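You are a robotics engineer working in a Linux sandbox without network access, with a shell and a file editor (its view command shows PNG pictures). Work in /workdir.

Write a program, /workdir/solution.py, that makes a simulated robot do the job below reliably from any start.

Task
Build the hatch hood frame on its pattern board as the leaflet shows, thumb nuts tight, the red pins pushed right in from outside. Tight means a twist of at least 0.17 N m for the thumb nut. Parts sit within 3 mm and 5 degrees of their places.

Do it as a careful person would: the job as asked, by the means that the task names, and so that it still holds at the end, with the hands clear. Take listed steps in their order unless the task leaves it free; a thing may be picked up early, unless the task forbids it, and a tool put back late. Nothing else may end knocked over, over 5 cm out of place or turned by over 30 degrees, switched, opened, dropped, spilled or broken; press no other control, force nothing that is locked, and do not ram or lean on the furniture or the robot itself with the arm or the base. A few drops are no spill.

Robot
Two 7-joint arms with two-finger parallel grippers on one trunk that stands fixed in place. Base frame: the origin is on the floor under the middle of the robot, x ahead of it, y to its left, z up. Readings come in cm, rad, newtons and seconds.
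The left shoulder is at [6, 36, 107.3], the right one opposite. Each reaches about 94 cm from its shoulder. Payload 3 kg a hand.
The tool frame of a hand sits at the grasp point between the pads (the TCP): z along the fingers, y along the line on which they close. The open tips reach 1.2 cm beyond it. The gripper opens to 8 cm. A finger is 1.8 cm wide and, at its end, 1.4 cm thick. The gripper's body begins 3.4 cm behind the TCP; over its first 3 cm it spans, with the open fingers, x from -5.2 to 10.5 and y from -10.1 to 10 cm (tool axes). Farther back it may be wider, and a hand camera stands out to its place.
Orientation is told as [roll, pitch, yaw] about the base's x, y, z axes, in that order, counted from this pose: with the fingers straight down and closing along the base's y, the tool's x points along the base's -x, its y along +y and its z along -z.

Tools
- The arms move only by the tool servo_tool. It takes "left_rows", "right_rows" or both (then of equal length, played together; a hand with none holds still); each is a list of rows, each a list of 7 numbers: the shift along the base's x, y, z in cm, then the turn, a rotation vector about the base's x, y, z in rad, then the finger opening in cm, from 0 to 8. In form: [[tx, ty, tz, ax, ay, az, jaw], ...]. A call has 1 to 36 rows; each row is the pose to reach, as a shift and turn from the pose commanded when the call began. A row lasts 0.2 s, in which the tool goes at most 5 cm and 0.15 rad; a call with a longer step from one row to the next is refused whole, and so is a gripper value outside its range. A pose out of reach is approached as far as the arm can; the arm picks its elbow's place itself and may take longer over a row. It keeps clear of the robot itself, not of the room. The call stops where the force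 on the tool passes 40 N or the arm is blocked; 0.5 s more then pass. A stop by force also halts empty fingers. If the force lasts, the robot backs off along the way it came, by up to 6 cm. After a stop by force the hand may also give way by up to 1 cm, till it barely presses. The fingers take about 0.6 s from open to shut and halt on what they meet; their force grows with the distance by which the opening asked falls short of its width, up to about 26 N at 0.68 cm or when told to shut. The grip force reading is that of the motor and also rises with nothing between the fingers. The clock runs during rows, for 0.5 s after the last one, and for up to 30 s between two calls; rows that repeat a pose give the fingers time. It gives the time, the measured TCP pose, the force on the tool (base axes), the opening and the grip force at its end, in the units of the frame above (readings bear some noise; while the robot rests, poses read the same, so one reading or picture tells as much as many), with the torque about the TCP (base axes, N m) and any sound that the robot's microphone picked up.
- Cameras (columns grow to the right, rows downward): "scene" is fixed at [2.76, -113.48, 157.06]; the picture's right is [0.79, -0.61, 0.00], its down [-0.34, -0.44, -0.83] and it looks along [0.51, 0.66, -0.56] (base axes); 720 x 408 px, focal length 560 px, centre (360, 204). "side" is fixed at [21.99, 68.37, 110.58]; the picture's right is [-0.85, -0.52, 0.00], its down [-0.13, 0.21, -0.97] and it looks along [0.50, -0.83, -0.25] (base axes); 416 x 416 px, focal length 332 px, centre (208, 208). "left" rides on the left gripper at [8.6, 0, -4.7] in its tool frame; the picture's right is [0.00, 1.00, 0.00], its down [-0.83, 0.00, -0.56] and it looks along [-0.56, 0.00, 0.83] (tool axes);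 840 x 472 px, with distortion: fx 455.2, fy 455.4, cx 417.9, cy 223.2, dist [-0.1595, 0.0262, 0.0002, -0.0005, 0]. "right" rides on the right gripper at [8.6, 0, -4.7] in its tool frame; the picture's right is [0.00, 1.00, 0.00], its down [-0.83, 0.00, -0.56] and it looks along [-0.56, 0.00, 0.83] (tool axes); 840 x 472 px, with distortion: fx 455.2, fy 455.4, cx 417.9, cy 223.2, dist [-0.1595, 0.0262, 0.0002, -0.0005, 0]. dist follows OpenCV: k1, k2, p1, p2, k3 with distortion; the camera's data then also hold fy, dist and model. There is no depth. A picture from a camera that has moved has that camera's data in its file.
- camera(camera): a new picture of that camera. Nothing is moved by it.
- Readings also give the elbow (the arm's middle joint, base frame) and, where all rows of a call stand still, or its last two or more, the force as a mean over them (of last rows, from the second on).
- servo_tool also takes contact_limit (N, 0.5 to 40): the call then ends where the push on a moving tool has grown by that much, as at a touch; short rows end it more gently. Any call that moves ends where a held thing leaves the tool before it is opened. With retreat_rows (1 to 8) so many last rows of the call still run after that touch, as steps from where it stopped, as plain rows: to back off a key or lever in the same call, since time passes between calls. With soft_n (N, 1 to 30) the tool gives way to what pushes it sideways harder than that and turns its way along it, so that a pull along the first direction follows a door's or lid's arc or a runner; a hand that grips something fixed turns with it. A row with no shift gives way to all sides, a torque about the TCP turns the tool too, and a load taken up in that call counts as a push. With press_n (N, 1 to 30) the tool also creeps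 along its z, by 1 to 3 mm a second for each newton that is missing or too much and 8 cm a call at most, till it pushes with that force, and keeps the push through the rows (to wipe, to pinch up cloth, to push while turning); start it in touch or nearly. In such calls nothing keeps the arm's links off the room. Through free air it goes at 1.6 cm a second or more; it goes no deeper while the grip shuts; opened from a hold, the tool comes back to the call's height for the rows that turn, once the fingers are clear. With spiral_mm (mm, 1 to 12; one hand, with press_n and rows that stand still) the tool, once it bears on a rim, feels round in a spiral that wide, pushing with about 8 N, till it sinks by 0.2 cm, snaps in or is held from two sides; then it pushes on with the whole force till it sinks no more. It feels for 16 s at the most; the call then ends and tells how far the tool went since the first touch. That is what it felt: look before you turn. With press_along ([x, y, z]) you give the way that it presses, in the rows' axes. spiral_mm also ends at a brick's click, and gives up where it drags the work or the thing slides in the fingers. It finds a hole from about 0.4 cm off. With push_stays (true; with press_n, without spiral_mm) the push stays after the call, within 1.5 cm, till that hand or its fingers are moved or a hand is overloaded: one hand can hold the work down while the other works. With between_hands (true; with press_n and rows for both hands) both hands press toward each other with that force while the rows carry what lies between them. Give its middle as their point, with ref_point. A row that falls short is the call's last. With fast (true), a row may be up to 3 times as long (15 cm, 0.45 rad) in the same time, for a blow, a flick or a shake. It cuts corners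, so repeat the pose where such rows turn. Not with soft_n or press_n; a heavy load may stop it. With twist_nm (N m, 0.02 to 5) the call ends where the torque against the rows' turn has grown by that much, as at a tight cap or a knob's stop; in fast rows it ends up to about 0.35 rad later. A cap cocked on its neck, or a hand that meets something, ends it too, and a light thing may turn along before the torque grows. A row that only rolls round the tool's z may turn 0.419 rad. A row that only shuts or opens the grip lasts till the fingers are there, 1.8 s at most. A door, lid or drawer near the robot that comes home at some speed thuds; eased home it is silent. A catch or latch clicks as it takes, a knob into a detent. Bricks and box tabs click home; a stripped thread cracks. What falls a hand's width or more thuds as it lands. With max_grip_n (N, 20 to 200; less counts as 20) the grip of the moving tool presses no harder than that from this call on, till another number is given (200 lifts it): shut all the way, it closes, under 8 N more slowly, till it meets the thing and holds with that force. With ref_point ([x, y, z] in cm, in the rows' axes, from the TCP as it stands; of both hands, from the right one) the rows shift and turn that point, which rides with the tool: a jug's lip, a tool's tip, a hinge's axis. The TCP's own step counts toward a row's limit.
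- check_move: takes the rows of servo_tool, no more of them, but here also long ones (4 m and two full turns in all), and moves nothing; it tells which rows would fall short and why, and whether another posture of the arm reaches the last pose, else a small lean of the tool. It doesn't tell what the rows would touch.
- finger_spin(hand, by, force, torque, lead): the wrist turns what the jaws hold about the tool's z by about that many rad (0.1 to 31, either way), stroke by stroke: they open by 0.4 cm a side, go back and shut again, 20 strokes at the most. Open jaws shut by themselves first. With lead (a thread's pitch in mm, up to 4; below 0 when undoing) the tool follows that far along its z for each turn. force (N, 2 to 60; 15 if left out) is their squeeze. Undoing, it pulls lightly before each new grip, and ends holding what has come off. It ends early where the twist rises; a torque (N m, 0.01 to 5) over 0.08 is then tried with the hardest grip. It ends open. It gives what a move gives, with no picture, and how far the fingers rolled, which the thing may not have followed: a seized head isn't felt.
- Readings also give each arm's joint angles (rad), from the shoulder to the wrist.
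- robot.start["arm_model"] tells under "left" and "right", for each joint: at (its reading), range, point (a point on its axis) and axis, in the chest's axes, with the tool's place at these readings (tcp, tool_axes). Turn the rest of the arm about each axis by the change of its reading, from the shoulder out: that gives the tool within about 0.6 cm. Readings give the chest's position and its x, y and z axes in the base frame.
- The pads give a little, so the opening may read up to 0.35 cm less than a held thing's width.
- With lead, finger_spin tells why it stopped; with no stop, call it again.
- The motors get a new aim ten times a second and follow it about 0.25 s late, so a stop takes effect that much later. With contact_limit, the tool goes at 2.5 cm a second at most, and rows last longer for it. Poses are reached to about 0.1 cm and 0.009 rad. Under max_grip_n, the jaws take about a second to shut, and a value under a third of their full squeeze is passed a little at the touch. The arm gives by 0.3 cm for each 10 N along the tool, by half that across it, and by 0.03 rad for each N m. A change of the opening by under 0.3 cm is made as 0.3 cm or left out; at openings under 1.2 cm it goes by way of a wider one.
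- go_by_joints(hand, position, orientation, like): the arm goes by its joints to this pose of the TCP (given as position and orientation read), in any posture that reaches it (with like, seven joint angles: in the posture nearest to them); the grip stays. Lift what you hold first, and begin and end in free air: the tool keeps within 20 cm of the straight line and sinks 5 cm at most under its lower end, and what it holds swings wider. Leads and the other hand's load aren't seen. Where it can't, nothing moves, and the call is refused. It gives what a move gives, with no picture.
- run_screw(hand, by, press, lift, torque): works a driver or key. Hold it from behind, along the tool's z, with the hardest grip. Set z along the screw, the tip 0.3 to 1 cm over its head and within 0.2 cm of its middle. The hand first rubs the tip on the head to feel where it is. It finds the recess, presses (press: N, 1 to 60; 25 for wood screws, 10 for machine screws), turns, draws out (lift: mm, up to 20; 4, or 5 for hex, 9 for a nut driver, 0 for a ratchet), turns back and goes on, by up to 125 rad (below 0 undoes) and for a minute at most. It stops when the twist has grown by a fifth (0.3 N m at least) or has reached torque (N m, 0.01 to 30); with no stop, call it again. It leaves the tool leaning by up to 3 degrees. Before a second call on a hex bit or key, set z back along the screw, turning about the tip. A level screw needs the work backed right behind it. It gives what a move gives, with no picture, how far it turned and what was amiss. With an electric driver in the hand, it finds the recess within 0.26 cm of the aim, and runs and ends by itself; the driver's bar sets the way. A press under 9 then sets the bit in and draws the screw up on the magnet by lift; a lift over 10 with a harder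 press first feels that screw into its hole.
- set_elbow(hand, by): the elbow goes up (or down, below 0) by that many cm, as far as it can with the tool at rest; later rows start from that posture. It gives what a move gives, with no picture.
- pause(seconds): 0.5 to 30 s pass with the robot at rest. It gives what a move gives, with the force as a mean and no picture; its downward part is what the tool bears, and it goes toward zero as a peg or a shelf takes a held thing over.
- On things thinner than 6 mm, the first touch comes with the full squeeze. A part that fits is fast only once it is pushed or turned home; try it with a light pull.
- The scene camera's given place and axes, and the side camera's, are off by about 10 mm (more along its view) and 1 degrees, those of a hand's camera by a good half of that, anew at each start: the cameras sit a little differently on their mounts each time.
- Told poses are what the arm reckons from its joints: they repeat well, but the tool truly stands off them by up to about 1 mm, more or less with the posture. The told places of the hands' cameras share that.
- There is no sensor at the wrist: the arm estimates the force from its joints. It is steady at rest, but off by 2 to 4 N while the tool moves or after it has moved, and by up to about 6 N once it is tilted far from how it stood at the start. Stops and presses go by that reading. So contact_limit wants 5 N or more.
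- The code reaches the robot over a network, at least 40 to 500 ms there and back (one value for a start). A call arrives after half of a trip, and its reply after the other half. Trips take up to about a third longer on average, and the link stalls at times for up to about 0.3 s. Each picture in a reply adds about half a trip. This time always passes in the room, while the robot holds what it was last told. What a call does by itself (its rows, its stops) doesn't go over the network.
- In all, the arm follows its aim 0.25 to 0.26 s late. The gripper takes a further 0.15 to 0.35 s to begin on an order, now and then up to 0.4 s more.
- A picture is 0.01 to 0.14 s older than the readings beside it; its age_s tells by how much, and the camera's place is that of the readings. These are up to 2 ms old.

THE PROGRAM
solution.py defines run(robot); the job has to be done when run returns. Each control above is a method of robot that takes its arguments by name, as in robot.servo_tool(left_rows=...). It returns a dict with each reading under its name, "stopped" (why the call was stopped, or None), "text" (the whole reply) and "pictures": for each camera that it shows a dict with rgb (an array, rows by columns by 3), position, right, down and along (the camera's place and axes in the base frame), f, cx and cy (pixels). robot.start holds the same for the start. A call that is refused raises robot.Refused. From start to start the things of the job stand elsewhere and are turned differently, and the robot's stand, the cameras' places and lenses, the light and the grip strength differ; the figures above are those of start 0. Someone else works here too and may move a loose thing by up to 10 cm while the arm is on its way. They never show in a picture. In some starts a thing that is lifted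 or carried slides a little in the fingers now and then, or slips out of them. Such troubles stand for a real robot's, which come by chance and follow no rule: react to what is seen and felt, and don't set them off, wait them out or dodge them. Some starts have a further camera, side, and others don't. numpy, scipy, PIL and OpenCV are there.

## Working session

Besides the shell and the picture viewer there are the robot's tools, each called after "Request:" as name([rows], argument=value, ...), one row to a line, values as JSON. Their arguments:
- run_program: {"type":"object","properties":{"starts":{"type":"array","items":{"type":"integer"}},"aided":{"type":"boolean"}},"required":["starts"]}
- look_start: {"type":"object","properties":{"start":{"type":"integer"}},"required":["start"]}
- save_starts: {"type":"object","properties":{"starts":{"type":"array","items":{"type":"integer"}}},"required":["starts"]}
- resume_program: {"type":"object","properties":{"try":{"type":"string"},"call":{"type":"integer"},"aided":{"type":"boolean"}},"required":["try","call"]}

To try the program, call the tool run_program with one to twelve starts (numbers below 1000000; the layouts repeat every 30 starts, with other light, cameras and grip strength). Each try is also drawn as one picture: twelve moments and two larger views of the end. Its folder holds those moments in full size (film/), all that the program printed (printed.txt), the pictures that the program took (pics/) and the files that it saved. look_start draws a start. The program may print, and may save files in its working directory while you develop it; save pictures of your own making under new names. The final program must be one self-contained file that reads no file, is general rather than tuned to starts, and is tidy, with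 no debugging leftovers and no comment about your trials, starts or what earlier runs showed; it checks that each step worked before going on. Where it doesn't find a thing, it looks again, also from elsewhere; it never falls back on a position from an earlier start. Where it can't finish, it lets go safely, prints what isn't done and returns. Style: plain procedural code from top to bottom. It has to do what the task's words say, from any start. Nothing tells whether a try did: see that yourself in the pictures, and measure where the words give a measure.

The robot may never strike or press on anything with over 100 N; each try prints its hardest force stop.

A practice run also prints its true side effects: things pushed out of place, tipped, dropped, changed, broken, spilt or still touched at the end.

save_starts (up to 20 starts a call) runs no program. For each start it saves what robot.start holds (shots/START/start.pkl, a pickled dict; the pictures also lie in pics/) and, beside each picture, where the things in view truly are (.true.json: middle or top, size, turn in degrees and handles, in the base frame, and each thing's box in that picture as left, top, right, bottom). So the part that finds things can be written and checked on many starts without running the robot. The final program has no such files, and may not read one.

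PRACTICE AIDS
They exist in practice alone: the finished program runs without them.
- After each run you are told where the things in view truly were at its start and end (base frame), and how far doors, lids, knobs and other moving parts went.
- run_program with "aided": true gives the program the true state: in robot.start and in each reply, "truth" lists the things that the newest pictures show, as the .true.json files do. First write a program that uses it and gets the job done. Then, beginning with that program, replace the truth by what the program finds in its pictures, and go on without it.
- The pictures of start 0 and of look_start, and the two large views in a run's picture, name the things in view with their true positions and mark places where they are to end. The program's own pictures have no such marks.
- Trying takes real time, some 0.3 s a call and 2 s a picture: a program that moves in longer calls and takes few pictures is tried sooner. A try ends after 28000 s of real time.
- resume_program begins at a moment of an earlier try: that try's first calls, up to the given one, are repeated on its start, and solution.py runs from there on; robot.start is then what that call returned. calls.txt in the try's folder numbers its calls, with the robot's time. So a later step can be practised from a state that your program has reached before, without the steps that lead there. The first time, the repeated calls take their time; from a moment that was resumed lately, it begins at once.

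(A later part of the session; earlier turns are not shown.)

```bash
cd /workdir && cat src/8_handling*; cat build.py devkit.py exp/full.py exp/go.py ed.py lib.py
```

```text
# ---------------------------------------------------------------- taking and fitting parts

def anchor(view, about):
    """Corrects the place of a view's camera by where it sees the board and what is built on it."""
    hand, built = view["hand"], [thing for thing in things if thing["built"]]
    body = join(*[placed(thing["pose"], SHAPES[thing["kind"]]) for thing in built])
    body["edges"] = body["edges"][norm(body["edges"][:, :3] - about, axis=1) < 19]
    blockers = grown(solids_near(rigid(about), *built), 0.4)
    seen, quality, count = fit_pose(body, [view], rigid(rig["drift"][hand]), [0.1, 0.1, 0.1, 0.004, 0.004, 0.004], blockers, rigid(about))
    note("anchor", hand, quality, count, transform(seen, about) - about, turn_between(np.eye(4), seen))
    if quality < 0.25:
        seen = rigid(rig["drift"][hand])
    rig["drift"][hand] = transform(seen, about) - about
    view["eye"] = inv(seen) @ view["eye"]
    return view


def measure(part, views, axes, spread, wide_spread):
    """Refines the pose of a part, if the views show it there. A pose farther off has to fit clearly better."""
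    kind, blockers = part["kind"], solids_near(part["pose"], part)
    near, far = (fit_pose(SHAPES[kind], views, part["pose"], s, blockers, axes) for s in (spread, wide_spread))
    pose, quality, count = far if far[1] > near[1] + 0.06 and far[2] > 0.5 * near[2] else near
    note("measure", kind, quality, count, p6(inv(part["pose"]) @ pose), "near %.2f far %.2f" % (near[1], far[1]), "colour %.2f" % colour_share(kind, views, pose, blockers))
    if quality < LEAST_QUALITY[kind] or count < 20:
        return False
    part["pose"] = pose
    return True


def measure_resting(part, hand, grip):
    """Measures a loose part from the hand that is about to take it, or has just let it go."""
    kind, pose = part["kind"], part["pose"]
    spread = resting_spread(kind) if tilt_of(pose) < 0.01 else np.array([0.2, 0.2, 0.1, *[0.1 / RADII[kind]] * 3])
    if not measure(part, [look(hand)], level_axes(pose, (pose @ grip["pose"])[:3, 3]), spread, spread * (4, 4, 1, 1, 1, 4)):
        raise Trouble(f"the {kind} is not where it was")
    part["pose"] = rested(kind, part["pose"])


def misfit(part, pose):
    """The shift and turn that take a part to the pose, without the turn about its own axis that a round part is free to have."""
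    shift, free = pose[:3, 3] - part["pose"][:3, 3], {"nut": 2, "pin": 0}.get(part["kind"])
    return shift, turn_between(part["pose"], pose) if free is None else cross(part["pose"][:3, free], pose[:3, free])


def sits_at(part, pose, slack=1.0):
    shift, turn = misfit(part, pose)
    return np.abs(shift).max() < 0.25 * slack and norm(turn) < 0.07 * slack


def holding(hand, grip):
    width = float(reading(hand, "finger_gap"))
    return width > 0.3 if grip["use"] == "drag" else -0.45 < width - grip["width"] < 0.3


def let_go(hand, grip):
    """Opens the fingers and draws them back."""
    part, rig["held"][hand] = rig["held"][hand], None
    if part:
        part["pose"] = tool(hand) @ part["in_hand"]
    set_fingers(hand, grip["opening"])
    move(hand, backed_off(tool(hand)), step=1.5)


def feel_toward(hand, target, force, step=0.5):
    """Moves until the hand meets something that pushes back, and eases off. Returns how far it stayed short of the target."""
    start, length, reached = tool(hand), max(distance(tool(hand), target), 0.01), 0.0
    while True:
        stopped = move(hand, target, step=step, contact_limit=force)
        before, reached = reached, (read_pose(hand) - start)[:3, 3] @ unit((target - start)[:3, 3])
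        there = between_poses(start, target, reached / length)
        rig["pose"][hand] = there if stopped else target
        note("feel", bool(stopped), length - reached, reading(hand, "wrist_force"))
        if not stopped or reached < before + 0.1:
            break
    if not stopped and length - reached > 0.2:
        move(hand, there)
    return length - reached


def take(part, hand, grip):
    """Grips a part where it is seen to be, and lifts it unless it is to be dragged."""
    kind, expected = part["kind"], part["pose"] @ grip["pose"]
    rig["opening"][hand] = grip["opening"]
    travel(hand, backed_off(expected))
    measure_resting(part, hand, grip)
    target = part["pose"] @ grip["pose"]
    if distance(target, expected) > 0.5 and strain(hand, target, grip["opening"], obstacles(hand), part["way"]) == np.inf:
        raise Trouble(f"the {kind} has moved")
    move(hand, backed_off(target, 3.5))
    if feel_toward(hand, target, 12, 1.0) > 0.3:
        move(hand, backed_off(target))
        raise Trouble(f"something is in the way to the {kind}")
    set_fingers(hand, 0.0, max_grip_n=200)
    note("shut", reading(hand, "finger_gap"), reading(hand, "grasp_force"), reading(hand, "wrist_force"))
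    if not holding(hand, grip):
        let_go(hand, grip)
        raise Trouble(f"the fingers missed the {kind}")
    way, rig["held"][hand] = part["way"], part
    part.update(in_hand=inv(grip["pose"]), grip=grip, taken_from=part["pose"], way=max(way[2], 2.3) * Z)
    if grip["use"] != "drag" and (move(hand, shifted(target, way), step=1.0) or not holding(hand, grip)):
        raise Trouble(f"the {kind} did not come up")


def put_down(part, hand, grip, pose):
    """Drags or carries the held part to a resting place. If it has turned in the fingers, being set down may turn it back."""
    kind, target = part["kind"], pose @ inv(part["in_hand"])
    if grip["use"] == "drag":
        feel_toward(hand, target, 15)
    else:
        if not reachable(hand, target) or room(hand, target, grip["opening"], clouds(part)) < -0.1:
            target = pose @ grip["pose"]
        sag = max(0.0, lowest(solids_of(kind, pose)) - lowest(solids_of(kind, target @ part["in_hand"])))
        travel(hand, shifted(target, part["way"] + sag * Z))
        feel_toward(hand, shifted(target, -0.2 * Z), 8)
    let_go(hand, grip)


def empty(hand):
    """Puts back what a hand still holds after a mishap, or failing that lowers it till it touches and lets go."""
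    part = rig["held"][hand]
    if part and holding(hand, part["grip"]) and part["grip"]["use"] != "drag":
        try:
            park(OTHER[hand])
            put_down(part, hand, part["grip"], part["taken_from"])
        except Trouble as trouble:
            print(f"The {part['kind']} can't be put back: {trouble}.")
    if rig["held"][hand]:
        if reading(hand, "finger_gap") > 0.3:
            height = lowest(solids_of(part["kind"], tool(hand) @ part["in_hand"])) - bench["top"]
            feel_toward(hand, shifted(tool(hand), -height * Z), 8, 1.0)
        let_go(hand, part["grip"])


MATING_SPOTS = {"bow": [(x, s * STUD_Y, z) for s in SIGNS for x in (-1, 1) for z in (0, 1.5, -2, -3.5)],
                "mount": [(x, y, z) for x in (-1, 1, 3) for y in (-1, 1) for z in (PLATE_THICKNESS, -2)]}


def sees_held(part, hand, grip, afresh):
    """Finds where the held part is against the assembly, by the hand's own camera or by that of the other hand."""
    kind, viewer = part["kind"], OTHER[hand] if grip["use"] == "watched" else hand
    part["pose"], views = tool(hand) @ part["in_hand"], []
    for _ in range(2 if afresh and viewer != hand else 0):
        spots = transform(part["pose"], MATING_SPOTS[kind])
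        views += filter(None, [observe(viewer, spots, (16, 22, 28, 34), views, -0.3, part)])
    views = [anchor(view, part["pose"][:3, 3]) for view in views or [look(viewer)]]
    size = 0.2 if afresh else 0.07
    spread = [size] * 3 + ([size / 12] * 3 if kind == "bow" else [0.02, 0.04, 0.02])
    wide_spread = [0.5, size, 0.5, spread[3], 0.12, spread[5]]
    seen = holding(hand, grip) and measure(part, views, inv(part["in_hand"]), spread, wide_spread)
    part["in_hand"] = inv(tool(hand)) @ part["pose"]
    return seen


def measure_held(part, hand, grip, afresh):
    if not sees_held(part, hand, grip, afresh) and not sees_held(part, hand, grip, True):
        raise Trouble(f"the {part['kind']} has slipped")


def align(part, hand, grip, target, way):
    """Corrects and looks until the held part is at the target. Each correction ends along the way in, which takes up the arm's play."""
    extent = {"pad": STUD_X, "batten": 11, "bow": STUD_Y}.get(part["kind"], 3)
    for attempt in range(6):
        shift, turn = misfit(part, target)
        note("align", shift, turn)
        if norm(cross(shift, unit(way))) + extent * abs(turn @ unit(way)) < 0.05 + 0.01 * attempt and norm(turn) < 0.02 and norm(shift) < 0.15:
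            return
        aim = shifted(turned(tool(hand), turn, part["pose"][:3, 3]), shift)
        if not reachable(hand, shifted(aim, -way), -0.4) or room(hand, shifted(aim, -way), grip["width"], obstacles(hand, part)) < -0.35:
            raise Trouble(f"the {part['kind']} can't be fitted as it is held")
        move(hand, shifted(aim, 0.4 * unit(way)), aim, step=0.6)
        measure_held(part, hand, grip, False)


def push_home(hand, kind, inward, depth, searching):
    """Pushes the held part in by this depth, feeling round for the hole if asked to. Returns how much of it is left."""
    start = tool(hand)
    left = feel_toward(hand, shifted(start, (depth + 0.15) * inward), 10, 0.4) - 0.15
    if left > 0.3 and searching:
        play(hand, [tool(hand)] * 3, press_n=10, spiral_mm=3, press_along=inward.tolist())
        rig["pose"][hand] = read_pose(hand)
        left = depth - (tool(hand) - start)[:3, 3] @ inward
        note("spiral", left, rig["readings"]["text"].split("\n")[-2:])
    if kind == "pin" and left < 1.5:
        left = feel_toward(hand, shifted(tool(hand), (left + 1.0) * inward), 30, 0.2) - 1.0
    note("pushed", left)
    return left


def fit_in(part, hand, grip, goal):
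    """Takes the held part to its goal, puts it in and lets go."""
    kind, way = part["kind"], goal["way"]
    hover = shifted(goal["pose"], way)
    if "aside" in goal:
        travel(hand, within_reach(hand, shifted(hover, goal["aside"]) @ inv(part["in_hand"])))
        measure_held(part, hand, grip, True)
    travel(hand, within_reach(hand, shifted(hover, 1.5 * Z) @ inv(part["in_hand"])))
    measure_held(part, hand, grip, True)
    for attempt in range(4):
        align(part, hand, grip, hover, way)
        start = tool(hand)
        left = push_home(hand, kind, -unit(way), -misfit(part, goal["pose"])[0] @ unit(way), attempt > 0)
        if not holding(hand, grip):
            raise Trouble(f"the {kind} has slipped")
        if left < 0.3 and (not sees_held(part, hand, grip, False) or sits_at(part, goal["pose"], 2 if kind in ("nut", "pin") else 1.2)):
            note("seated", *misfit(part, goal["pose"]))
            let_go(hand, grip)
            return
        note("not seated", left, *misfit(part, goal["pose"]))
        move(hand, shifted(tool(hand), (start - tool(hand))[:3, 3] @ unit(way) * unit(way)), step=0.6)
        measure_held(part, hand, grip, True)
    raise Trouble(f"the {kind} did not go in")


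# ---------------------------------------------------------------- thumb nuts

TIGHT, NUT_OPENING = 0.17, 3.1


def strokes(nut):
    """The longest clockwise sweep round the nut that a hand can make, leaning no more than it has to. Returns the hand and its poses."""
    points = clouds(nut)
    options = []
    for hand, pitch in itertools.product(HANDS, (0, 0.25, -0.25, 0.35, -0.35, 0.45, -0.45)):
        sweep = []
        for yaw in np.arange(2 * pi, -2 * pi, -0.13):
            pose = rigid(nut["pose"][:3, 3]) @ grip((0, 0, 2.35), 0, "fit", yaw, pitch, tips=False)["pose"]
            if reachable(hand, pose, 0.3) and abs(posture(hand, pose)[1][2, 1]) < 0.45 and room(hand, pose, NUT_OPENING, points) > 0.05:
                sweep = sweep[-23 if pitch else -36:] + [pose]
                options.append((len(sweep) * (1 if pitch else 2) - 8 * abs(pitch) - 0.05 * posture(hand, pose)[2], hand, sweep))
            else:
                sweep = []
    _, hand, sweep = max(options, key=lambda option: option[0], default=(0, None, []))
    if len(sweep) < 6:
        raise Trouble("there is no room to turn the nut")
    return hand, sweep


def swing(hand, poses):
    """Turns the hand round a nut through the poses, and faster where it only has to roll."""
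    upright = poses[0][2, 2] < -0.999
    if play(hand, poses[::3] + poses[-1:] * 2, fast=True) if upright else play(hand, poses):
        set_fingers(hand, NUT_OPENING)
        move(hand, backed_off(tool(hand)))
        raise Trouble("the hand was stopped while it turned the nut")


def stroke(hand, poses):
    """Grips the nut, turns it and lets go. Returns whether its lobes forced the fingers apart, and the twists felt."""
    gaps, twists = [set_fingers(hand, 0.0, max_grip_n=30)], []
    for phase in (poses[:-4], poses[-4:-2], poses[-2:]):
        swing(hand, phase)
        gaps.append(float(reading(hand, "finger_gap")))
        twists.append(float(reading(hand, "ft_torque")[2]))
    note("stroke", gaps, twists, reading(hand, "wrist_force"), reading(hand, "grasp_force"))
    set_fingers(hand, NUT_OPENING)
    return any(later > earlier + 0.05 for earlier, later in itertools.combinations(gaps, 2)), twists


def tighten(nut):
    """Turns a nut till the grip slips over its lobes, which takes about twice the twist asked for. Returns the hand.

    The twist is checked against what the arm felt while the nut ran free.
    """
    hand, sweep = strokes(nut)
    note("strokes", hand, len(sweep), *yaw_and_lean(hand, sweep[0]), *yaw_and_lean(hand, sweep[-1]))
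    middle, slips, free, hardest = len(sweep) // 2, 0, [0.0], -np.inf
    park(OTHER[hand])
    rig["opening"][hand] = NUT_OPENING
    travel(hand, backed_off(sweep[middle]))
    anchor(look(hand), nut["pose"][:3, 3])
    sweep = [shifted(pose, rig["drift"][hand]) for pose in sweep]
    if feel_toward(hand, sweep[middle], 12, 1.0) > 0.3:
        move(hand, backed_off(sweep[middle]))
        raise Trouble("the fingers did not get round the nut")
    poses = sweep[:middle + 1]
    for _ in range(int(60 / (0.13 * len(sweep))) + 6):
        swing(hand, poses[::-1])
        poses = sweep[:8] if slips else sweep
        slipped, twists = stroke(hand, poses)
        slips += slipped
        if slips:
            hardest = max(hardest, *twists)
        else:
            free += twists
        if slips >= 2 and hardest - np.median(free) >= TIGHT:
            move(hand, backed_off(tool(hand)))
            return hand
    move(hand, backed_off(tool(hand)))
    raise Trouble("the nut did not come tight")
import sys,glob,base64,re,pickle
src=''.join(open(f).read() for f in sorted(glob.glob('/workdir/src/[0-9]*.py')))
args=sys.argv[1:]
if args:
    state=[a for a in args if a.endswith('.pkl')]
    src=src.replace('def run(robot):','def real_run(robot):')+open('/workdir/devkit.py').read()+''.join(open(f).read() for f in args if f.endswith('.py'))
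    if state:
        src+='_STATE=%r\n'%base64.b64encode(open(state[0],'rb').read()); print('resume at call',pickle.load(open(state[0],'rb'))[3:])
else:
    src=re.sub(r'(?m)^ *(note|save_state|show_truth)\(.*\n','',src)
open('/workdir/solution.py','w').write(src)
compile(src,'solution.py','exec'); print(len(src.splitlines()),'lines')

# ======== development harness ========
import pickle as _pickle, time as _time, base64 as _b64, copy as _copy
np.set_printoptions(suppress=True,linewidth=200,precision=3)
def p6(T): return np.r_[T[:3,3],Rotation.from_matrix(T[:3,:3]).as_euler('xyz')]
_DEV={'pics':0,'fits':[],'base':0}
class Recorder:
    def __init__(s,robot): s._r=robot; s.start=robot.start; s.Refused=robot.Refused; s.log=[('start',{},s._slim(robot.start))]
    def _slim(s,r):
        r=dict(r); r['pictures']={k:{**v,'rgb':None} for k,v in r.get('pictures',{}).items()}; return r
    def __getattr__(s,name):
        f=getattr(s._r,name)
        def g(**kw):
            try: r=f(**kw)
            except s.Refused as e:
                s.log.append((name,kw,str(e))); raise
            if name=='camera': _DEV['pics']+=1
            s.log.append((name,kw,s._slim(r)))
            if r.get('stopped') or 'sound' in r.get('text','').lower() or 'hear' in r.get('text','').lower(): note('!!',name,(r.get('stopped') or '')[:110],[l[:120] for l in r.get('text','').split('\n') if 'sound' in l.lower() or 'hear' in l.lower()])
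            return r
        return g
    def save(s):
        _pickle.dump(s.log,open('log.pkl','wb'))
def note(*a):
    with open('notes.txt','a') as f:
        print('%4d %6.0f p%d'%(_DEV['base']+len(rig['robot'].log)-1,rig['readings']['time_s'],_DEV['pics']),*[round(x,3) if isinstance(x,float) else x for x in a],file=f)
def save_state(name):
    keep={k:v for k,v in rig.items() if k not in('robot','view')}
    keep['readings']={k:v for k,v in keep['readings'].items() if k not in('pictures','truth','text')}
    rig['robot'].save(); _pickle.dump((keep,things,bench,_DEV['base']+len(rig['robot'].log)-1),open(name+'.pkl','wb')); note('STATE',name)
def load_state(robot):
    keep,th,be,n=_pickle.loads(_b64.b64decode(_STATE)); rig.update(keep,robot=robot,view={}); things[:]=th; bench.update(be); _DEV['base']=n
    if 'covered' not in bench:
        P=np.vstack([transform(t['pose'],CLOUDS[t['kind']]) for t in things])[:,:2]; bench['covered']=(P.min(0),P.max(0))
    for t in things:
        t.setdefault('way',(3.3 if t['kind'] in('pad','bow') else 2.3)*Z)
        if not t['built'] and t['kind'] in GRIPS: t['pose']=rested(t['kind'],t['pose'])
    for h in HANDS: look(h)
def show_truth(kind):
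    note('truth',*['%s/%s'%(t['centre'],t.get('yaw')) for t in rig['readings'].get('truth') or [] if t['name'].endswith(kind)])
_make_view=make_view
def make_view(p):
    v=_make_view(p); v['pic']=_DEV['pics']; return v
_fit_pose=fit_pose
def _keep(x):
    with open('fits.pkl','ab') as f: _pickle.dump(x,f)
def fit_pose(body,views,guess,spread,blockers=(),pivot=np.eye(4)):
    r=_fit_pose(body,views,guess,spread,blockers,pivot)
    if len(views)<=3:
        kind=[k for k in SHAPES if SHAPES[k] is body]
        _keep(dict(kind=kind[0] if kind else 'assembly',body=None if kind else {'edges':body['edges'].astype(np.float32),'solids':body['solids']},views=[{**v,'image':None} for v in views],guess=guess,spread=spread,blockers=list(blockers),pivot=pivot,result=r,call=_DEV['base']+len(rig['robot'].log)-1))
    return r
def dev_begin(robot):
    rig.update(robot=robot,readings=dict(robot.start),opening={h:8.0 for h in HANDS},held={h:None for h in HANDS},
               camera_error={h:np.eye(4) for h in HANDS},camera_offsets={h:[] for h in HANDS},view={},drift={h:np.zeros(3) for h in HANDS})
    rig['pose']={h:read_pose(h) for h in HANDS}
    for h in HANDS:
        if h in robot.start.get('pictures',{}): view_from(h,robot.start['pictures'][h])
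def run(robot):
    rec=Recorder(robot)
    try: dev_run(rec)
    except Exception as e:
        import traceback; note('CRASH',traceback.format_exc()); print('CRASH',repr(e)[:150]); save_state('crash')
    finally:
        import resource; rec.save(); note('cpu',{k:v for k,v in __import__('os').environ.items() if 'THREADS' in k},cv2.getNumThreads(),_time.process_time(),'MB',resource.getrusage(resource.RUSAGE_SELF).ru_maxrss//1024)
def dev_run(robot):
    real_run(robot)
def dev_run(robot):
    load_state(robot)
    n=sum(t['built'] for t in things)-1
    for k in range(n,len(STEPS)):
        build(*STEPS[k]); save_state('s%d'%(k+1))
    withdraw()
def sub(f,a,b,n=1):
    f='/workdir/'+f; s=open(f).read(); assert a in s,(f,a); open(f,'w').write(s.replace(a,b,n))
def fn(f,name,new):
    """replace a top-level def"""
    import re
    f='/workdir/'+f; s=open(f).read(); m=re.search(r'(?ms)^def %s\(.*?(?=^\S|\Z)'%name,s.replace('\n\n\n','\n\n\n')); assert m,name
    old=m.group(0); tail=old[len(old.rstrip('\n')):]
    open(f,'w').write(s[:m.start()]+new.strip('\n')+tail+s[m.end():])
import glob,pickle
for f in sorted(glob.glob('/workdir/src/[0-9]*.py')):
    exec(compile(open(f).read(),f,'exec'))
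np.set_printoptions(suppress=True,linewidth=200,precision=3)
from mont import mont
def overlay(view,body,pose,zoom=2,pad=15,blockers=(),crop=True,col=(0,255,0),im=None):
    P,_=visible_edges(view,body,pose,blockers); uv=project(view,transform(inv(view['eye'])@pose,P))
    img=np.clip(view['image'],0,255).astype(np.uint8)[...,::-1]
    lo,hi=np.array([0,0]),np.array(img.shape[1::-1])
    if crop and len(uv): lo=np.maximum(uv.min(0)-pad,0).astype(int); hi=np.minimum(uv.max(0)+pad,hi).astype(int)
    if im is None: im=cv2.resize(img[lo[1]:hi[1],lo[0]:hi[0]],None,fx=zoom,fy=zoom,interpolation=cv2.INTER_CUBIC)
    for u in (uv-lo+.5)*zoom-.5: cv2.circle(im,(int(u[0]*16),int(u[1]*16)),14,col,-1,cv2.LINE_AA,4)
    return im
def p6(T): return np.r_[T[:3,3],Rotation.from_matrix(T[:3,:3]).as_euler('xyz')]
def load_views(run):
    from PIL import Image
    V=pickle.load(open(f'/workdir/runs/{run}/views.pkl','rb'))
    files=[f for f in sorted(glob.glob(f'/workdir/runs/{run}/pics/*.png')) if not f.split('/')[-1].startswith('000_')]
    for v,f in zip(V,files):
        v['image']=cv2.GaussianBlur(np.array(Image.open(f).convert('RGB')).astype(np.float32),(0,0),0.7)
        v['gradients']=[cv2.Scharr(v['image'],-1,dx,1-dx,scale=1/32) for dx in (1,0)]
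    return V
def note(*a): print(*[round(x,3) if isinstance(x,float) else x for x in a])
def save_state(*a): pass
def show_truth(*a): pass
def load_state(path):
    s=pickle.load(open(f'/workdir/runs/{path}.pkl','rb')); rig.update(s[0]); things[:]=s[1]; bench.update(s[2])
    for t in things:
        t.setdefault('way',(3.3 if t['kind'] in('pad','bow') else 2.3)*Z)
        if not t['built'] and t['kind'] in GRIPS: t['pose']=rested(t['kind'],t['pose'])
    blank={'image':np.zeros((472,840,3)),'focal':np.array([455.,455.]),'centre':np.array([418.,223.]),'dist':np.array([-0.16,0.026,0,0,0])}
    rig['view']={h:blank for h in HANDS}
def pic_files(run):
    n=sum(c[0]=='camera' for c in pickle.load(open(f'/workdir/runs/{run}/log.pkl','rb')))
    return all_pics(run)[-n:]
def all_pics(run): return [f for f in sorted(glob.glob(f'/workdir/runs/{run}/pics/*.png'),key=lambda f:int(f.split('/')[-1].split('_')[0])) if not f.split('/')[-1].startswith('000_')]
def fill(run,v):
    from PIL import Image
    v['image']=np.array(Image.open(pic_files(run)[v['pic']-1]).convert('RGB'))
    return v
def load_fits(run):
    F=[]
    with open(f'/workdir/runs/{run}/fits.pkl','rb') as f:
        while True:
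            try: x=pickle.load(f)
            except EOFError: return F
            F+=x if isinstance(x,list) else [x]
```

```bash
cd /workdir && ls runs | tail -30; for s in 17 18 19 20 21 22 23 24 25 26; do echo "== $s"; grep -E "TROUBLE|found|CRASH" runs/020_start$s/notes.txt | cut -c1-170; done; cat t30.py; cat t24.py | head -60
```

```text
015_start1
015_start2
015_start4
015_start5
015_start6
016_start1
016_start10
016_start11
016_start12
016_start13
016_start14
016_start15
016_start16
016_start3
016_start7
016_start8
016_start9
017_start4
018_start4
019_start4
020_start17
020_start18
020_start19
020_start20
020_start21
020_start22
020_start23
020_start24
020_start25
020_start26
== 17
 150    325 p49 TROUBLE the mount can't be fitted as it is held
 167    371 p53 found mount 0.664 [ 71.034 -11.003  75.224   0.003   0.002   0.01 ]
 202    427 p61 TROUBLE the mount has slipped
 220    476 p65 found mount 0.677 [ 70.816 -11.289  75.22    0.003   0.001   0.023]
 649   1372 p112 TROUBLE the right hand was stopped on its way
 661   1398 p116 found nut 0.558 [ 67.679 -18.674  75.245  -0.009   0.025  -0.036]
 985   2055 p192 TROUBLE the batten is not where it was
 994   2077 p196 found batten 0.741 [ 68.294 -35.455  74.202  -0.019   0.002  -2.808]
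== 18
 191    384 p62 TROUBLE the right hand was stopped on its way
 203    409 p66 found mount 0.648 [ 84.232 -49.625  74.029   0.003   0.005  -2.136]
 470    972 p86 TROUBLE the left hand was stopped on its way
 482    998 p90 found nut 0.183 [62.186 23.629 75.792 -3.094  1.051  1.627]
 562   1166 p96 CRASH Traceback (most recent call last):
    raise Trouble(f"no way was found to fit a {kind}")
<run_path>.Trouble: no way was found to fit a nut
== 19
 118    271 p43 TROUBLE the mount is not where it was
 128    303 p47 found mount 0.455 [66.006 15.267 74.042 -0.015  0.006  3.112]
 871   1817 p164 TROUBLE the batten is not where it was
 880   1839 p168 found batten 0.853 [ 68.682 -34.084  73.997  -0.014  -0.002  -2.718]
== 20
  69    169 p30 TROUBLE the pad has slipped
  82    217 p34 found pad 0.473 [ 74.952 -24.432  76.911   3.05   -0.003   0.008]
  91    260 p35 TROUBLE something is in the way to the pad
 101    312 p39 found pad 0.272 [ 76.042 -20.235  76.827   2.933  -0.002  -0.003]
 104    347 p40 TROUBLE the pad is not where it was
 113    398 p44 found pad 0.236 [ 78.436 -24.177  75.098   0.007  -0.003  -0.001]
 158    516 p59 TROUBLE the pad did not go in
 172    545 p63 found pad 0.782 [ 76.3   -24.165  78.071  -0.002   0.001  -3.14 ]
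 707   1626 p127 TROUBLE the left hand was stopped on its way
 718   1666 p131 found bow 0.481 [73.983 31.966 74.569 -0.011 -0.016 -1.564]
 828   1930 p162 TROUBLE the bow did not go in
 842   1978 p166 found bow 0.477 [73.824 24.76  74.705 -0.003 -0.006 -1.578]
 914   2169 p187 TROUBLE the bow did not go in
 929   2220 p191 found bow 0.484 [73.937 24.78  74.738  0.002  0.005  1.575]
1016   2401 p220 TROUBLE the bow did not go in
1031   2455 p224 found bow 0.468 [73.809 24.715 74.693 -0.003 -0.006 -1.567]
1264   2922 p289 TROUBLE the batten is not where it was
1273   2945 p293 found batten 0.871 [ 68.631 -36.65   73.924  -0.     -0.002   0.362]
== 21
 685   1414 p113 TROUBLE the right hand was stopped on its way
 696   1445 p117 found pin 0.457 [ 67.139 -41.682  74.78   -0.008  -0.006   0.704]
 824   1713 p146 CRASH Traceback (most recent call last):
    raise Trouble(f"no way was found to fit a {kind}")
<run_path>.Trouble: no way was found to fit a pin
== 22
== 23
  88    227 p41 TROUBLE the pad has moved
  97    256 p45 found pad 0.666 [71.099  9.647 73.776  0.008 -0.    -3.119]
 230    509 p84 TROUBLE the right hand was stopped on its way
 241    541 p88 found mount 0.275 [ 69.774 -29.741  73.945  -0.058  -0.22   -2.969]
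 249    594 p92 found mount 0.334 [ 85.749 -22.139  76.865  -0.021  -0.332   3.139]
 251    608 p93 TROUBLE the mount is not where it was
 260    641 p97 found mount 0.298 [ 88.044 -22.15   76.541  -0.018  -0.525   3.136]
 269    695 p101 found mount 0.305 [89.702  3.611 78.512  0.403 -0.523 -0.919]
 269    695 p101 CRASH Traceback (most recent call last):
    raise Trouble(f"no way was found to fit a {kind}")
<run_path>.Trouble: no way was found to fit a mount
== 24
 798   1732 p145 TROUBLE the batten is not where it was
 807   1755 p149 found batten 0.801 [ 68.997 -34.907  74.089  -0.013  -0.001  -2.698]
== 25
 107    223 p41 TROUBLE the mount is not where it was
 116    244 p45 found mount 0.609 [ 68.563 -53.225  73.916   0.003   0.005   1.534]
 181    358 p64 TROUBLE the mount is not where it was
 190    381 p68 found mount 0.641 [ 87.456 -55.696  73.885   0.007   0.005   1.38 ]
 445    899 p82 TROUBLE the nut did not come tight
 455    924 p86 found nut 0.556 [81.525  2.054 76.778  0.01   0.034  0.002]
 972   1937 p176 TROUBLE the batten is not where it was
 981   1959 p180 found batten 0.832 [ 69.343 -35.068  74.005  -0.005  -0.003  -2.691]
== 26
 933   1865 p169 TROUBLE the batten is not where it was
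 943   1888 p173 found batten 0.838 [ 67.751 -36.295  74.102   0.      0.001  -2.708]
import glob,re,numpy as np,collections,sys
np.set_printoptions(suppress=True,precision=2,linewidth=200)
N=collections.Counter()
for f in sorted(sum([glob.glob(f'runs/{r}*/notes.txt') for r in sys.argv[1:]],[])):
    held=False
    for l in open(f):
        w=l.split()
        if len(w)<5: continue
        if w[3]=='=====plan': kind=w[4]; use=w[8]; held=False
        if w[3]=='shut': held=True; t0=float(w[1]); N[kind]+=use!='drag'; first=True
        if w[3] in('seated','TROUBLE'): held=False
        if 'left the tool' in l: print(f[5:17],w[0],kind,use,'OUT after',float(w[1])-t0)
        if held and w[3]=='measure' and use in('fit','watched'):
            v=np.array(re.search(r'\[(.*?)\]',l).group(1).split(),float)
            if np.abs(v[:3]).max()>0.4 or np.abs(v[3:]).max()>0.08 or float(w[5])<0.3: print(f[5:17],w[0],kind,use,'first' if first else 'later','q',w[5],v)
            first=False
print(N)
from t12 import *
import time,sys
def views_range(run,pics):
    L=pickle.load(open(f'runs/{run}/log.pkl','rb')); V=[]; files=pic_files(run); R=dict(L[0][2]); k=0
    for name,kw,r in L:
        if isinstance(r,dict): R.update(r)
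        if name=='camera':
            k+=1
            if k in pics:
                h=kw['camera']; p=dict(r['pictures'][h]); p['rgb']=np.array(Image.open(files[k-1]).convert('RGB'))
                rig['readings']=R; rig['pose']={x:read_pose(x) for x in HANDS}; v=view_from(h,p); v['tool']=tool(h); V.append(v)
    return V
def test(run,state,kind,pics,size=14):
    load_state(f'{run}/{state}')
    held=[p for p in rig['held'].values() if p]
    part=held[0] if held else min((t for t in things if t['kind']==kind and not t['built']),key=lambda t:-t['pose'][2,3])
    if held: part['pose']=tool([h for h in HANDS if rig['held'][h]][0])@part['in_hand']
    part['pose']=shifted(part['pose'],(3,2,0)); V=views_range(run,pics); t=time.time(); print(run,kind,'last',p6(part['pose']))
    F=[likeliest_pose(part,V,bench_area(middle_of(kind,part['pose']),size+RADII[kind]))]; part['pose']=F[0][1]; print('stage 2'); F=[likeliest_pose(part,V,bench_area(middle_of(kind,F[0][1]),3+RADII[kind]))]; print(p6(tidied(kind,F[0][1]))); print('best',F[0][0],p6(F[0][1]),'%.1fs'%(time.time()-t))
    return [overlay(v,SHAPES[kind],F[0][1],1 if kind in('bow','pad','batten') else 3,30) for v in V[:2]]
if __name__=='__main__':
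    ims=[]
    ims+=test('015_start5',sorted(glob.glob('runs/015_start5/t*.pkl'))[-1].split('/')[-1][:-4],'nut',[68,69,70,71])
    ims+=test('018_start4','t2072','pin',[14,15])
    ims+=test('016_start1','t529','mount',[79,80,81,82])
    ims+=test('016_start12','t1247','bow',[85,86])
    mont(ims,'tmp/m.png',4)
```

```bash
cd /workdir && export OMP_NUM_THREADS=1 OPENBLAS_NUM_THREADS=1; python t30.py 015 016 020; cat calls.py; for s in 17 18 21; do grep -B4 -A1 "left the tool" runs/020_start$s/notes.txt | cut -c1-220; done
```

```text
015_start0/n 136 pad fit first q 0.697 [-0.01  0.45  0.01 -0.   -0.   -0.  ]
015_start2/n 125 mount watched later q 0.208 [-0.05 -0.04  0.11 -0.    0.02  0.01]
015_start4/n 796 pin fit later q 0.525 [ 0.22 -0.04 -0.44 -0.    0.1   0.  ]
015_start4/n 854 pin fit later q 0.299 [ 0.02 -0.02 -0.01 -0.    0.01 -0.01]
015_start5/n 394 nut fit OUT after 1.0
015_start5/n 394 nut fit OUT after 6.0
016_start1/n 130 pad fit OUT after 1.0
016_start1/n 130 pad fit OUT after 3.0
016_start12/ 63 pad fit OUT after 2.0
016_start12/ 64 pad fit OUT after 4.0
016_start12/ 650 bow watched OUT after 0.0
016_start13/ 194 nut fit later q 0.409 [-0.24  0.16  0.2   0.04  0.09 -0.  ]
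016_start7/n 95 pad fit OUT after 1.0
016_start7/n 95 pad fit OUT after 4.0
016_start7/n 333 mount watched OUT after 1.0
016_start7/n 333 mount watched OUT after 3.0
016_start9/n 584 nut fit later q 0.219 [ 0.06  0.05  0.22  0.06 -0.14 -0.  ]
016_start9/n 636 nut fit later q 0.397 [ 0.2   0.11  0.62  0.01 -0.01 -0.  ]
016_start9/n 644 nut fit later q 0.286 [-0.19 -0.09 -0.14 -0.09  0.21 -0.01]
016_start9/n 646 nut fit later q 0.366 [ 0.06  0.04 -0.12 -0.04  0.11 -0.  ]
016_start9/n 652 nut fit later q 0.248 [-0.48 -0.19 -0.3  -0.03  0.07 -0.  ]
016_start9/n 695 nut fit later q 0.43 [ 0.09 -0.14  0.54  0.    0.01  0.  ]
020_start17/ 150 mount watched later q 0.798 [-0.23 -0.01  1.36  0.    0.28 -0.  ]
020_start17/ 196 mount watched later q 0.161 [ 0.13 -0.19 -0.29  0.   -0.02  0.  ]
020_start17/ 202 mount watched later q 0.158 [ 0.13 -0.18 -0.3   0.   -0.02  0.  ]
020_start17/ 649 nut fit OUT after 2.0
020_start17/ 799 bow watched first q 0.562 [-0.37  0.14 -0.65  0.02  0.03  0.01]
020_start18/ 191 mount shift OUT after 1.0
020_start18/ 230 nut fit first q 0.269 [ 0.01  0.09 -0.02  0.   -0.    0.  ]
020_start18/ 234 nut fit later q 0.267 [-0.01  0.01 -0.03 -0.    0.    0.  ]
020_start18/ 470 nut fit OUT after 1.0
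020_start20/ 67 pad fit OUT after 10.0
020_start20/ 133 pad fit later q 0.478 [-0.48 -0.04 -0.04  0.   -0.    0.  ]
020_start20/ 238 mount watched later q 0.27 [-0.01 -0.    0.07  0.    0.01  0.  ]
020_start20/ 315 nut fit later q 0.241 [-0.01  0.03 -0.04  0.    0.   -0.  ]
020_start20/ 707 bow watched OUT after 2.0
020_start20/ 828 bow watched later q 0.599 [-0.83 -0.34  0.03 -0.    0.05 -0.01]
020_start20/ 880 bow watched later q 0.584 [ 0.3  -0.23 -0.51 -0.04 -0.03 -0.01]
020_start20/ 894 bow watched later q 0.581 [ 0.58 -0.06  0.45 -0.02 -0.04  0.01]
020_start20/ 914 bow watched later q 0.568 [ 0.47 -0.57  0.12 -0.04 -0.03 -0.  ]
020_start20/ 975 bow watched later q 0.585 [-1.01  0.25  0.24  0.01  0.07 -0.  ]
020_start20/ 998 bow watched later q 0.561 [-0.05 -0.65  0.03 -0.04 -0.   -0.01]
020_start20/ 1145 pin fit later q 0.538 [ 0.18  0.01  0.25 -0.    0.11  0.  ]
020_start21/ 126 mount watched later q 0.116 [-0.04 -0.02  0.11  0.    0.02  0.  ]
020_start21/ 210 nut fit later q 0.238 [-0.02  0.04 -0.07  0.    0.    0.  ]
020_start21/ 434 nut fit first q 0.294 [-0.09  0.02 -0.07  0.    0.    0.  ]
020_start21/ 685 pin shift OUT after 2.0
020_start21/ 729 pin fit later q 0.594 [ 0.    0.06 -0.34  0.    0.08 -0.  ]
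020_start21/ 779 pin fit later q 0.508 [ 0.05 -0.08  0.5  -0.   -0.07  0.01]
020_start22/ 724 pin fit later q 0.615 [ 0.11 -0.03  0.12  0.    0.08  0.01]
020_start23/ 165 mount watched later q 0.0 [ 0. -0.  0. -0.  0. -0.]
020_start23/ 195 mount fit first q 0.589 [-0.04  0.42 -0.02  0.   -0.   -0.01]
020_start23/ 230 mount fit OUT after 1.0
020_start25/ 134 mount watched later q 0.0 [ 0.  0.  0. -0.  0.  0.]
020_start26/ 443 nut fit first q 0.295 [ 0.01 -0.07 -0.06 -0.    0.    0.  ]
020_start26/ 445 nut fit later q 0.287 [ 0.04 -0.01 -0.05 -0.   -0.    0.  ]
020_start26/ 447 nut fit later q 0.284 [-0.04  0.02  0.02  0.01  0.01  0.  ]
020_start26/ 883 pin fit later q 0.488 [ 0.22  0.03 -0.36  0.    0.1   0.01]
Counter({'mount': 134, 'nut': 77, 'pin': 62, 'pad': 59, 'bow': 42, 'batten': 22})
import pickle,sys,numpy as np
np.set_printoptions(suppress=True,precision=2,linewidth=200)
L=pickle.load(open(f'runs/{sys.argv[1]}/log.pkl','rb')); base=int(sys.argv[4]) if len(sys.argv)>4 else 0
for i in range(int(sys.argv[2]),int(sys.argv[3])+1):
    n,kw,r=L[i-base]
    if isinstance(r,str): print(i,n,'REFUSED',r); continue
    h='right' if 'right_rows' in kw else 'left' if 'left_rows' in kw else kw.get('hand',kw.get('camera'))
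    rows=kw.get(h+'_rows'); extra=[l for l in r['text'].split('\n') if not l.startswith(('left_','right_','time_s','chest','truth'))]
    print(i,r.get('time_s'),n,h,(len(rows),np.array(rows[-1])) if rows else '',{k:v for k,v in kw.items() if 'rows' not in k and k not in('camera','hand')},'pos',r.get(h+'_position'),'F',r.get(h+'_wrist_force'),'q',np.array(r.get(h+'_joint angles',[])),' '.join(extra)[:330] if n!='camera' else '')
 641   1349 p111 =====plan nut -1 -1 right fit [0.    0.    1.9   3.142 0.    2.749] from [57.32   4.655 74.07   0.     0.     0.   ] to [ 69.986 -23.835  77.77    0.      0.     -0.001] False
 644   1361 p112 measure nut 0.528 121 [0.079 0.184 0.017 0.    0.    0.   ] near 0.53 far 0.53 colour 1.00
 646   1365 p112 feel False -0.04 [-1.3 -0.7  0.8]
 647   1366 p112 shut 2.18 28.3 [-1.2 -0.5  1.1]
 649   1368 p112 !! servo_tool stopped in row 16 (right hand): the held thing left the tool; the commanded pose is now the measured one []
 649   1372 p112 TROUBLE the right hand was stopped on its way
 184    366 p61 =====plan mount -1 -1 right shift [ 5.2   -0.234  2.756 -3.142  0.4   -1.571] from [ 88.812 -50.209  74.027   0.      0.     -1.955] to [ 64.533 -50.987  74.027   0.      0.     -3.14 ] True
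 186    376 p62 measure mount 0.666 253 [-0.005 -0.092  0.031  0.     0.     0.004] near 0.67 far 0.67 colour 1.00
 188    380 p62 feel False 0.011 [-0.7  0.   1.8]
 189    381 p62 shut 2.81 41.0 [-0.8  0.5  2. ]
 191    382 p62 !! servo_tool stopped in row 6 (right hand): the held thing left the tool; the commanded pose is now the measured one []
 191    384 p62 TROUBLE the right hand was stopped on its way
--
 462    950 p85 =====plan nut -1 1 left fit [0.    0.    1.9   3.142 0.    0.393] from [55.616 14.56  74.027  0.     0.     0.   ] to [69.955  2.021 77.727  0.     0.     0.001] False
 465    964 p86 measure nut 0.538 121 [ 0.033 -0.089  0.02   0.     0.     0.   ] near 0.54 far 0.54 colour 1.00
 467    967 p86 feel False 0.013 [ 1.9 -0.5  0.8]
 468    969 p86 shut 2.28 41.1 [ 1.9 -0.5  0.8]
 470    970 p86 !! servo_tool stopped in row 6 (left hand): the held thing left the tool; the commanded pose is now the measured one []
 470    972 p86 TROUBLE the left hand was stopped on its way
 678   1387 p112 =====plan pin 1 1 right shift [-1.75   0.     0.58   3.142  0.     3.142] from [ 57.867 -39.887  74.78    0.      0.      1.592] to [57.078 11.901 74.78   0.     0.     0.795] True
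 680   1403 p113 measure pin 0.597 152 [ 0.023 -0.043 -0.002  0.     0.    -0.013] near 0.60 far 0.60 colour 1.00
 682   1407 p113 feel False -0.0 [ 0.9 -0.3  3.5]
 683   1408 p113 shut 1.42 21.7 [ 0.7 -0.8  2.9]
 685   1410 p113 !! servo_tool stopped in row 12 (right hand): the held thing left the tool; the commanded pose is now the measured one []
 685   1414 p113 TROUBLE the right hand was stopped on its way
```

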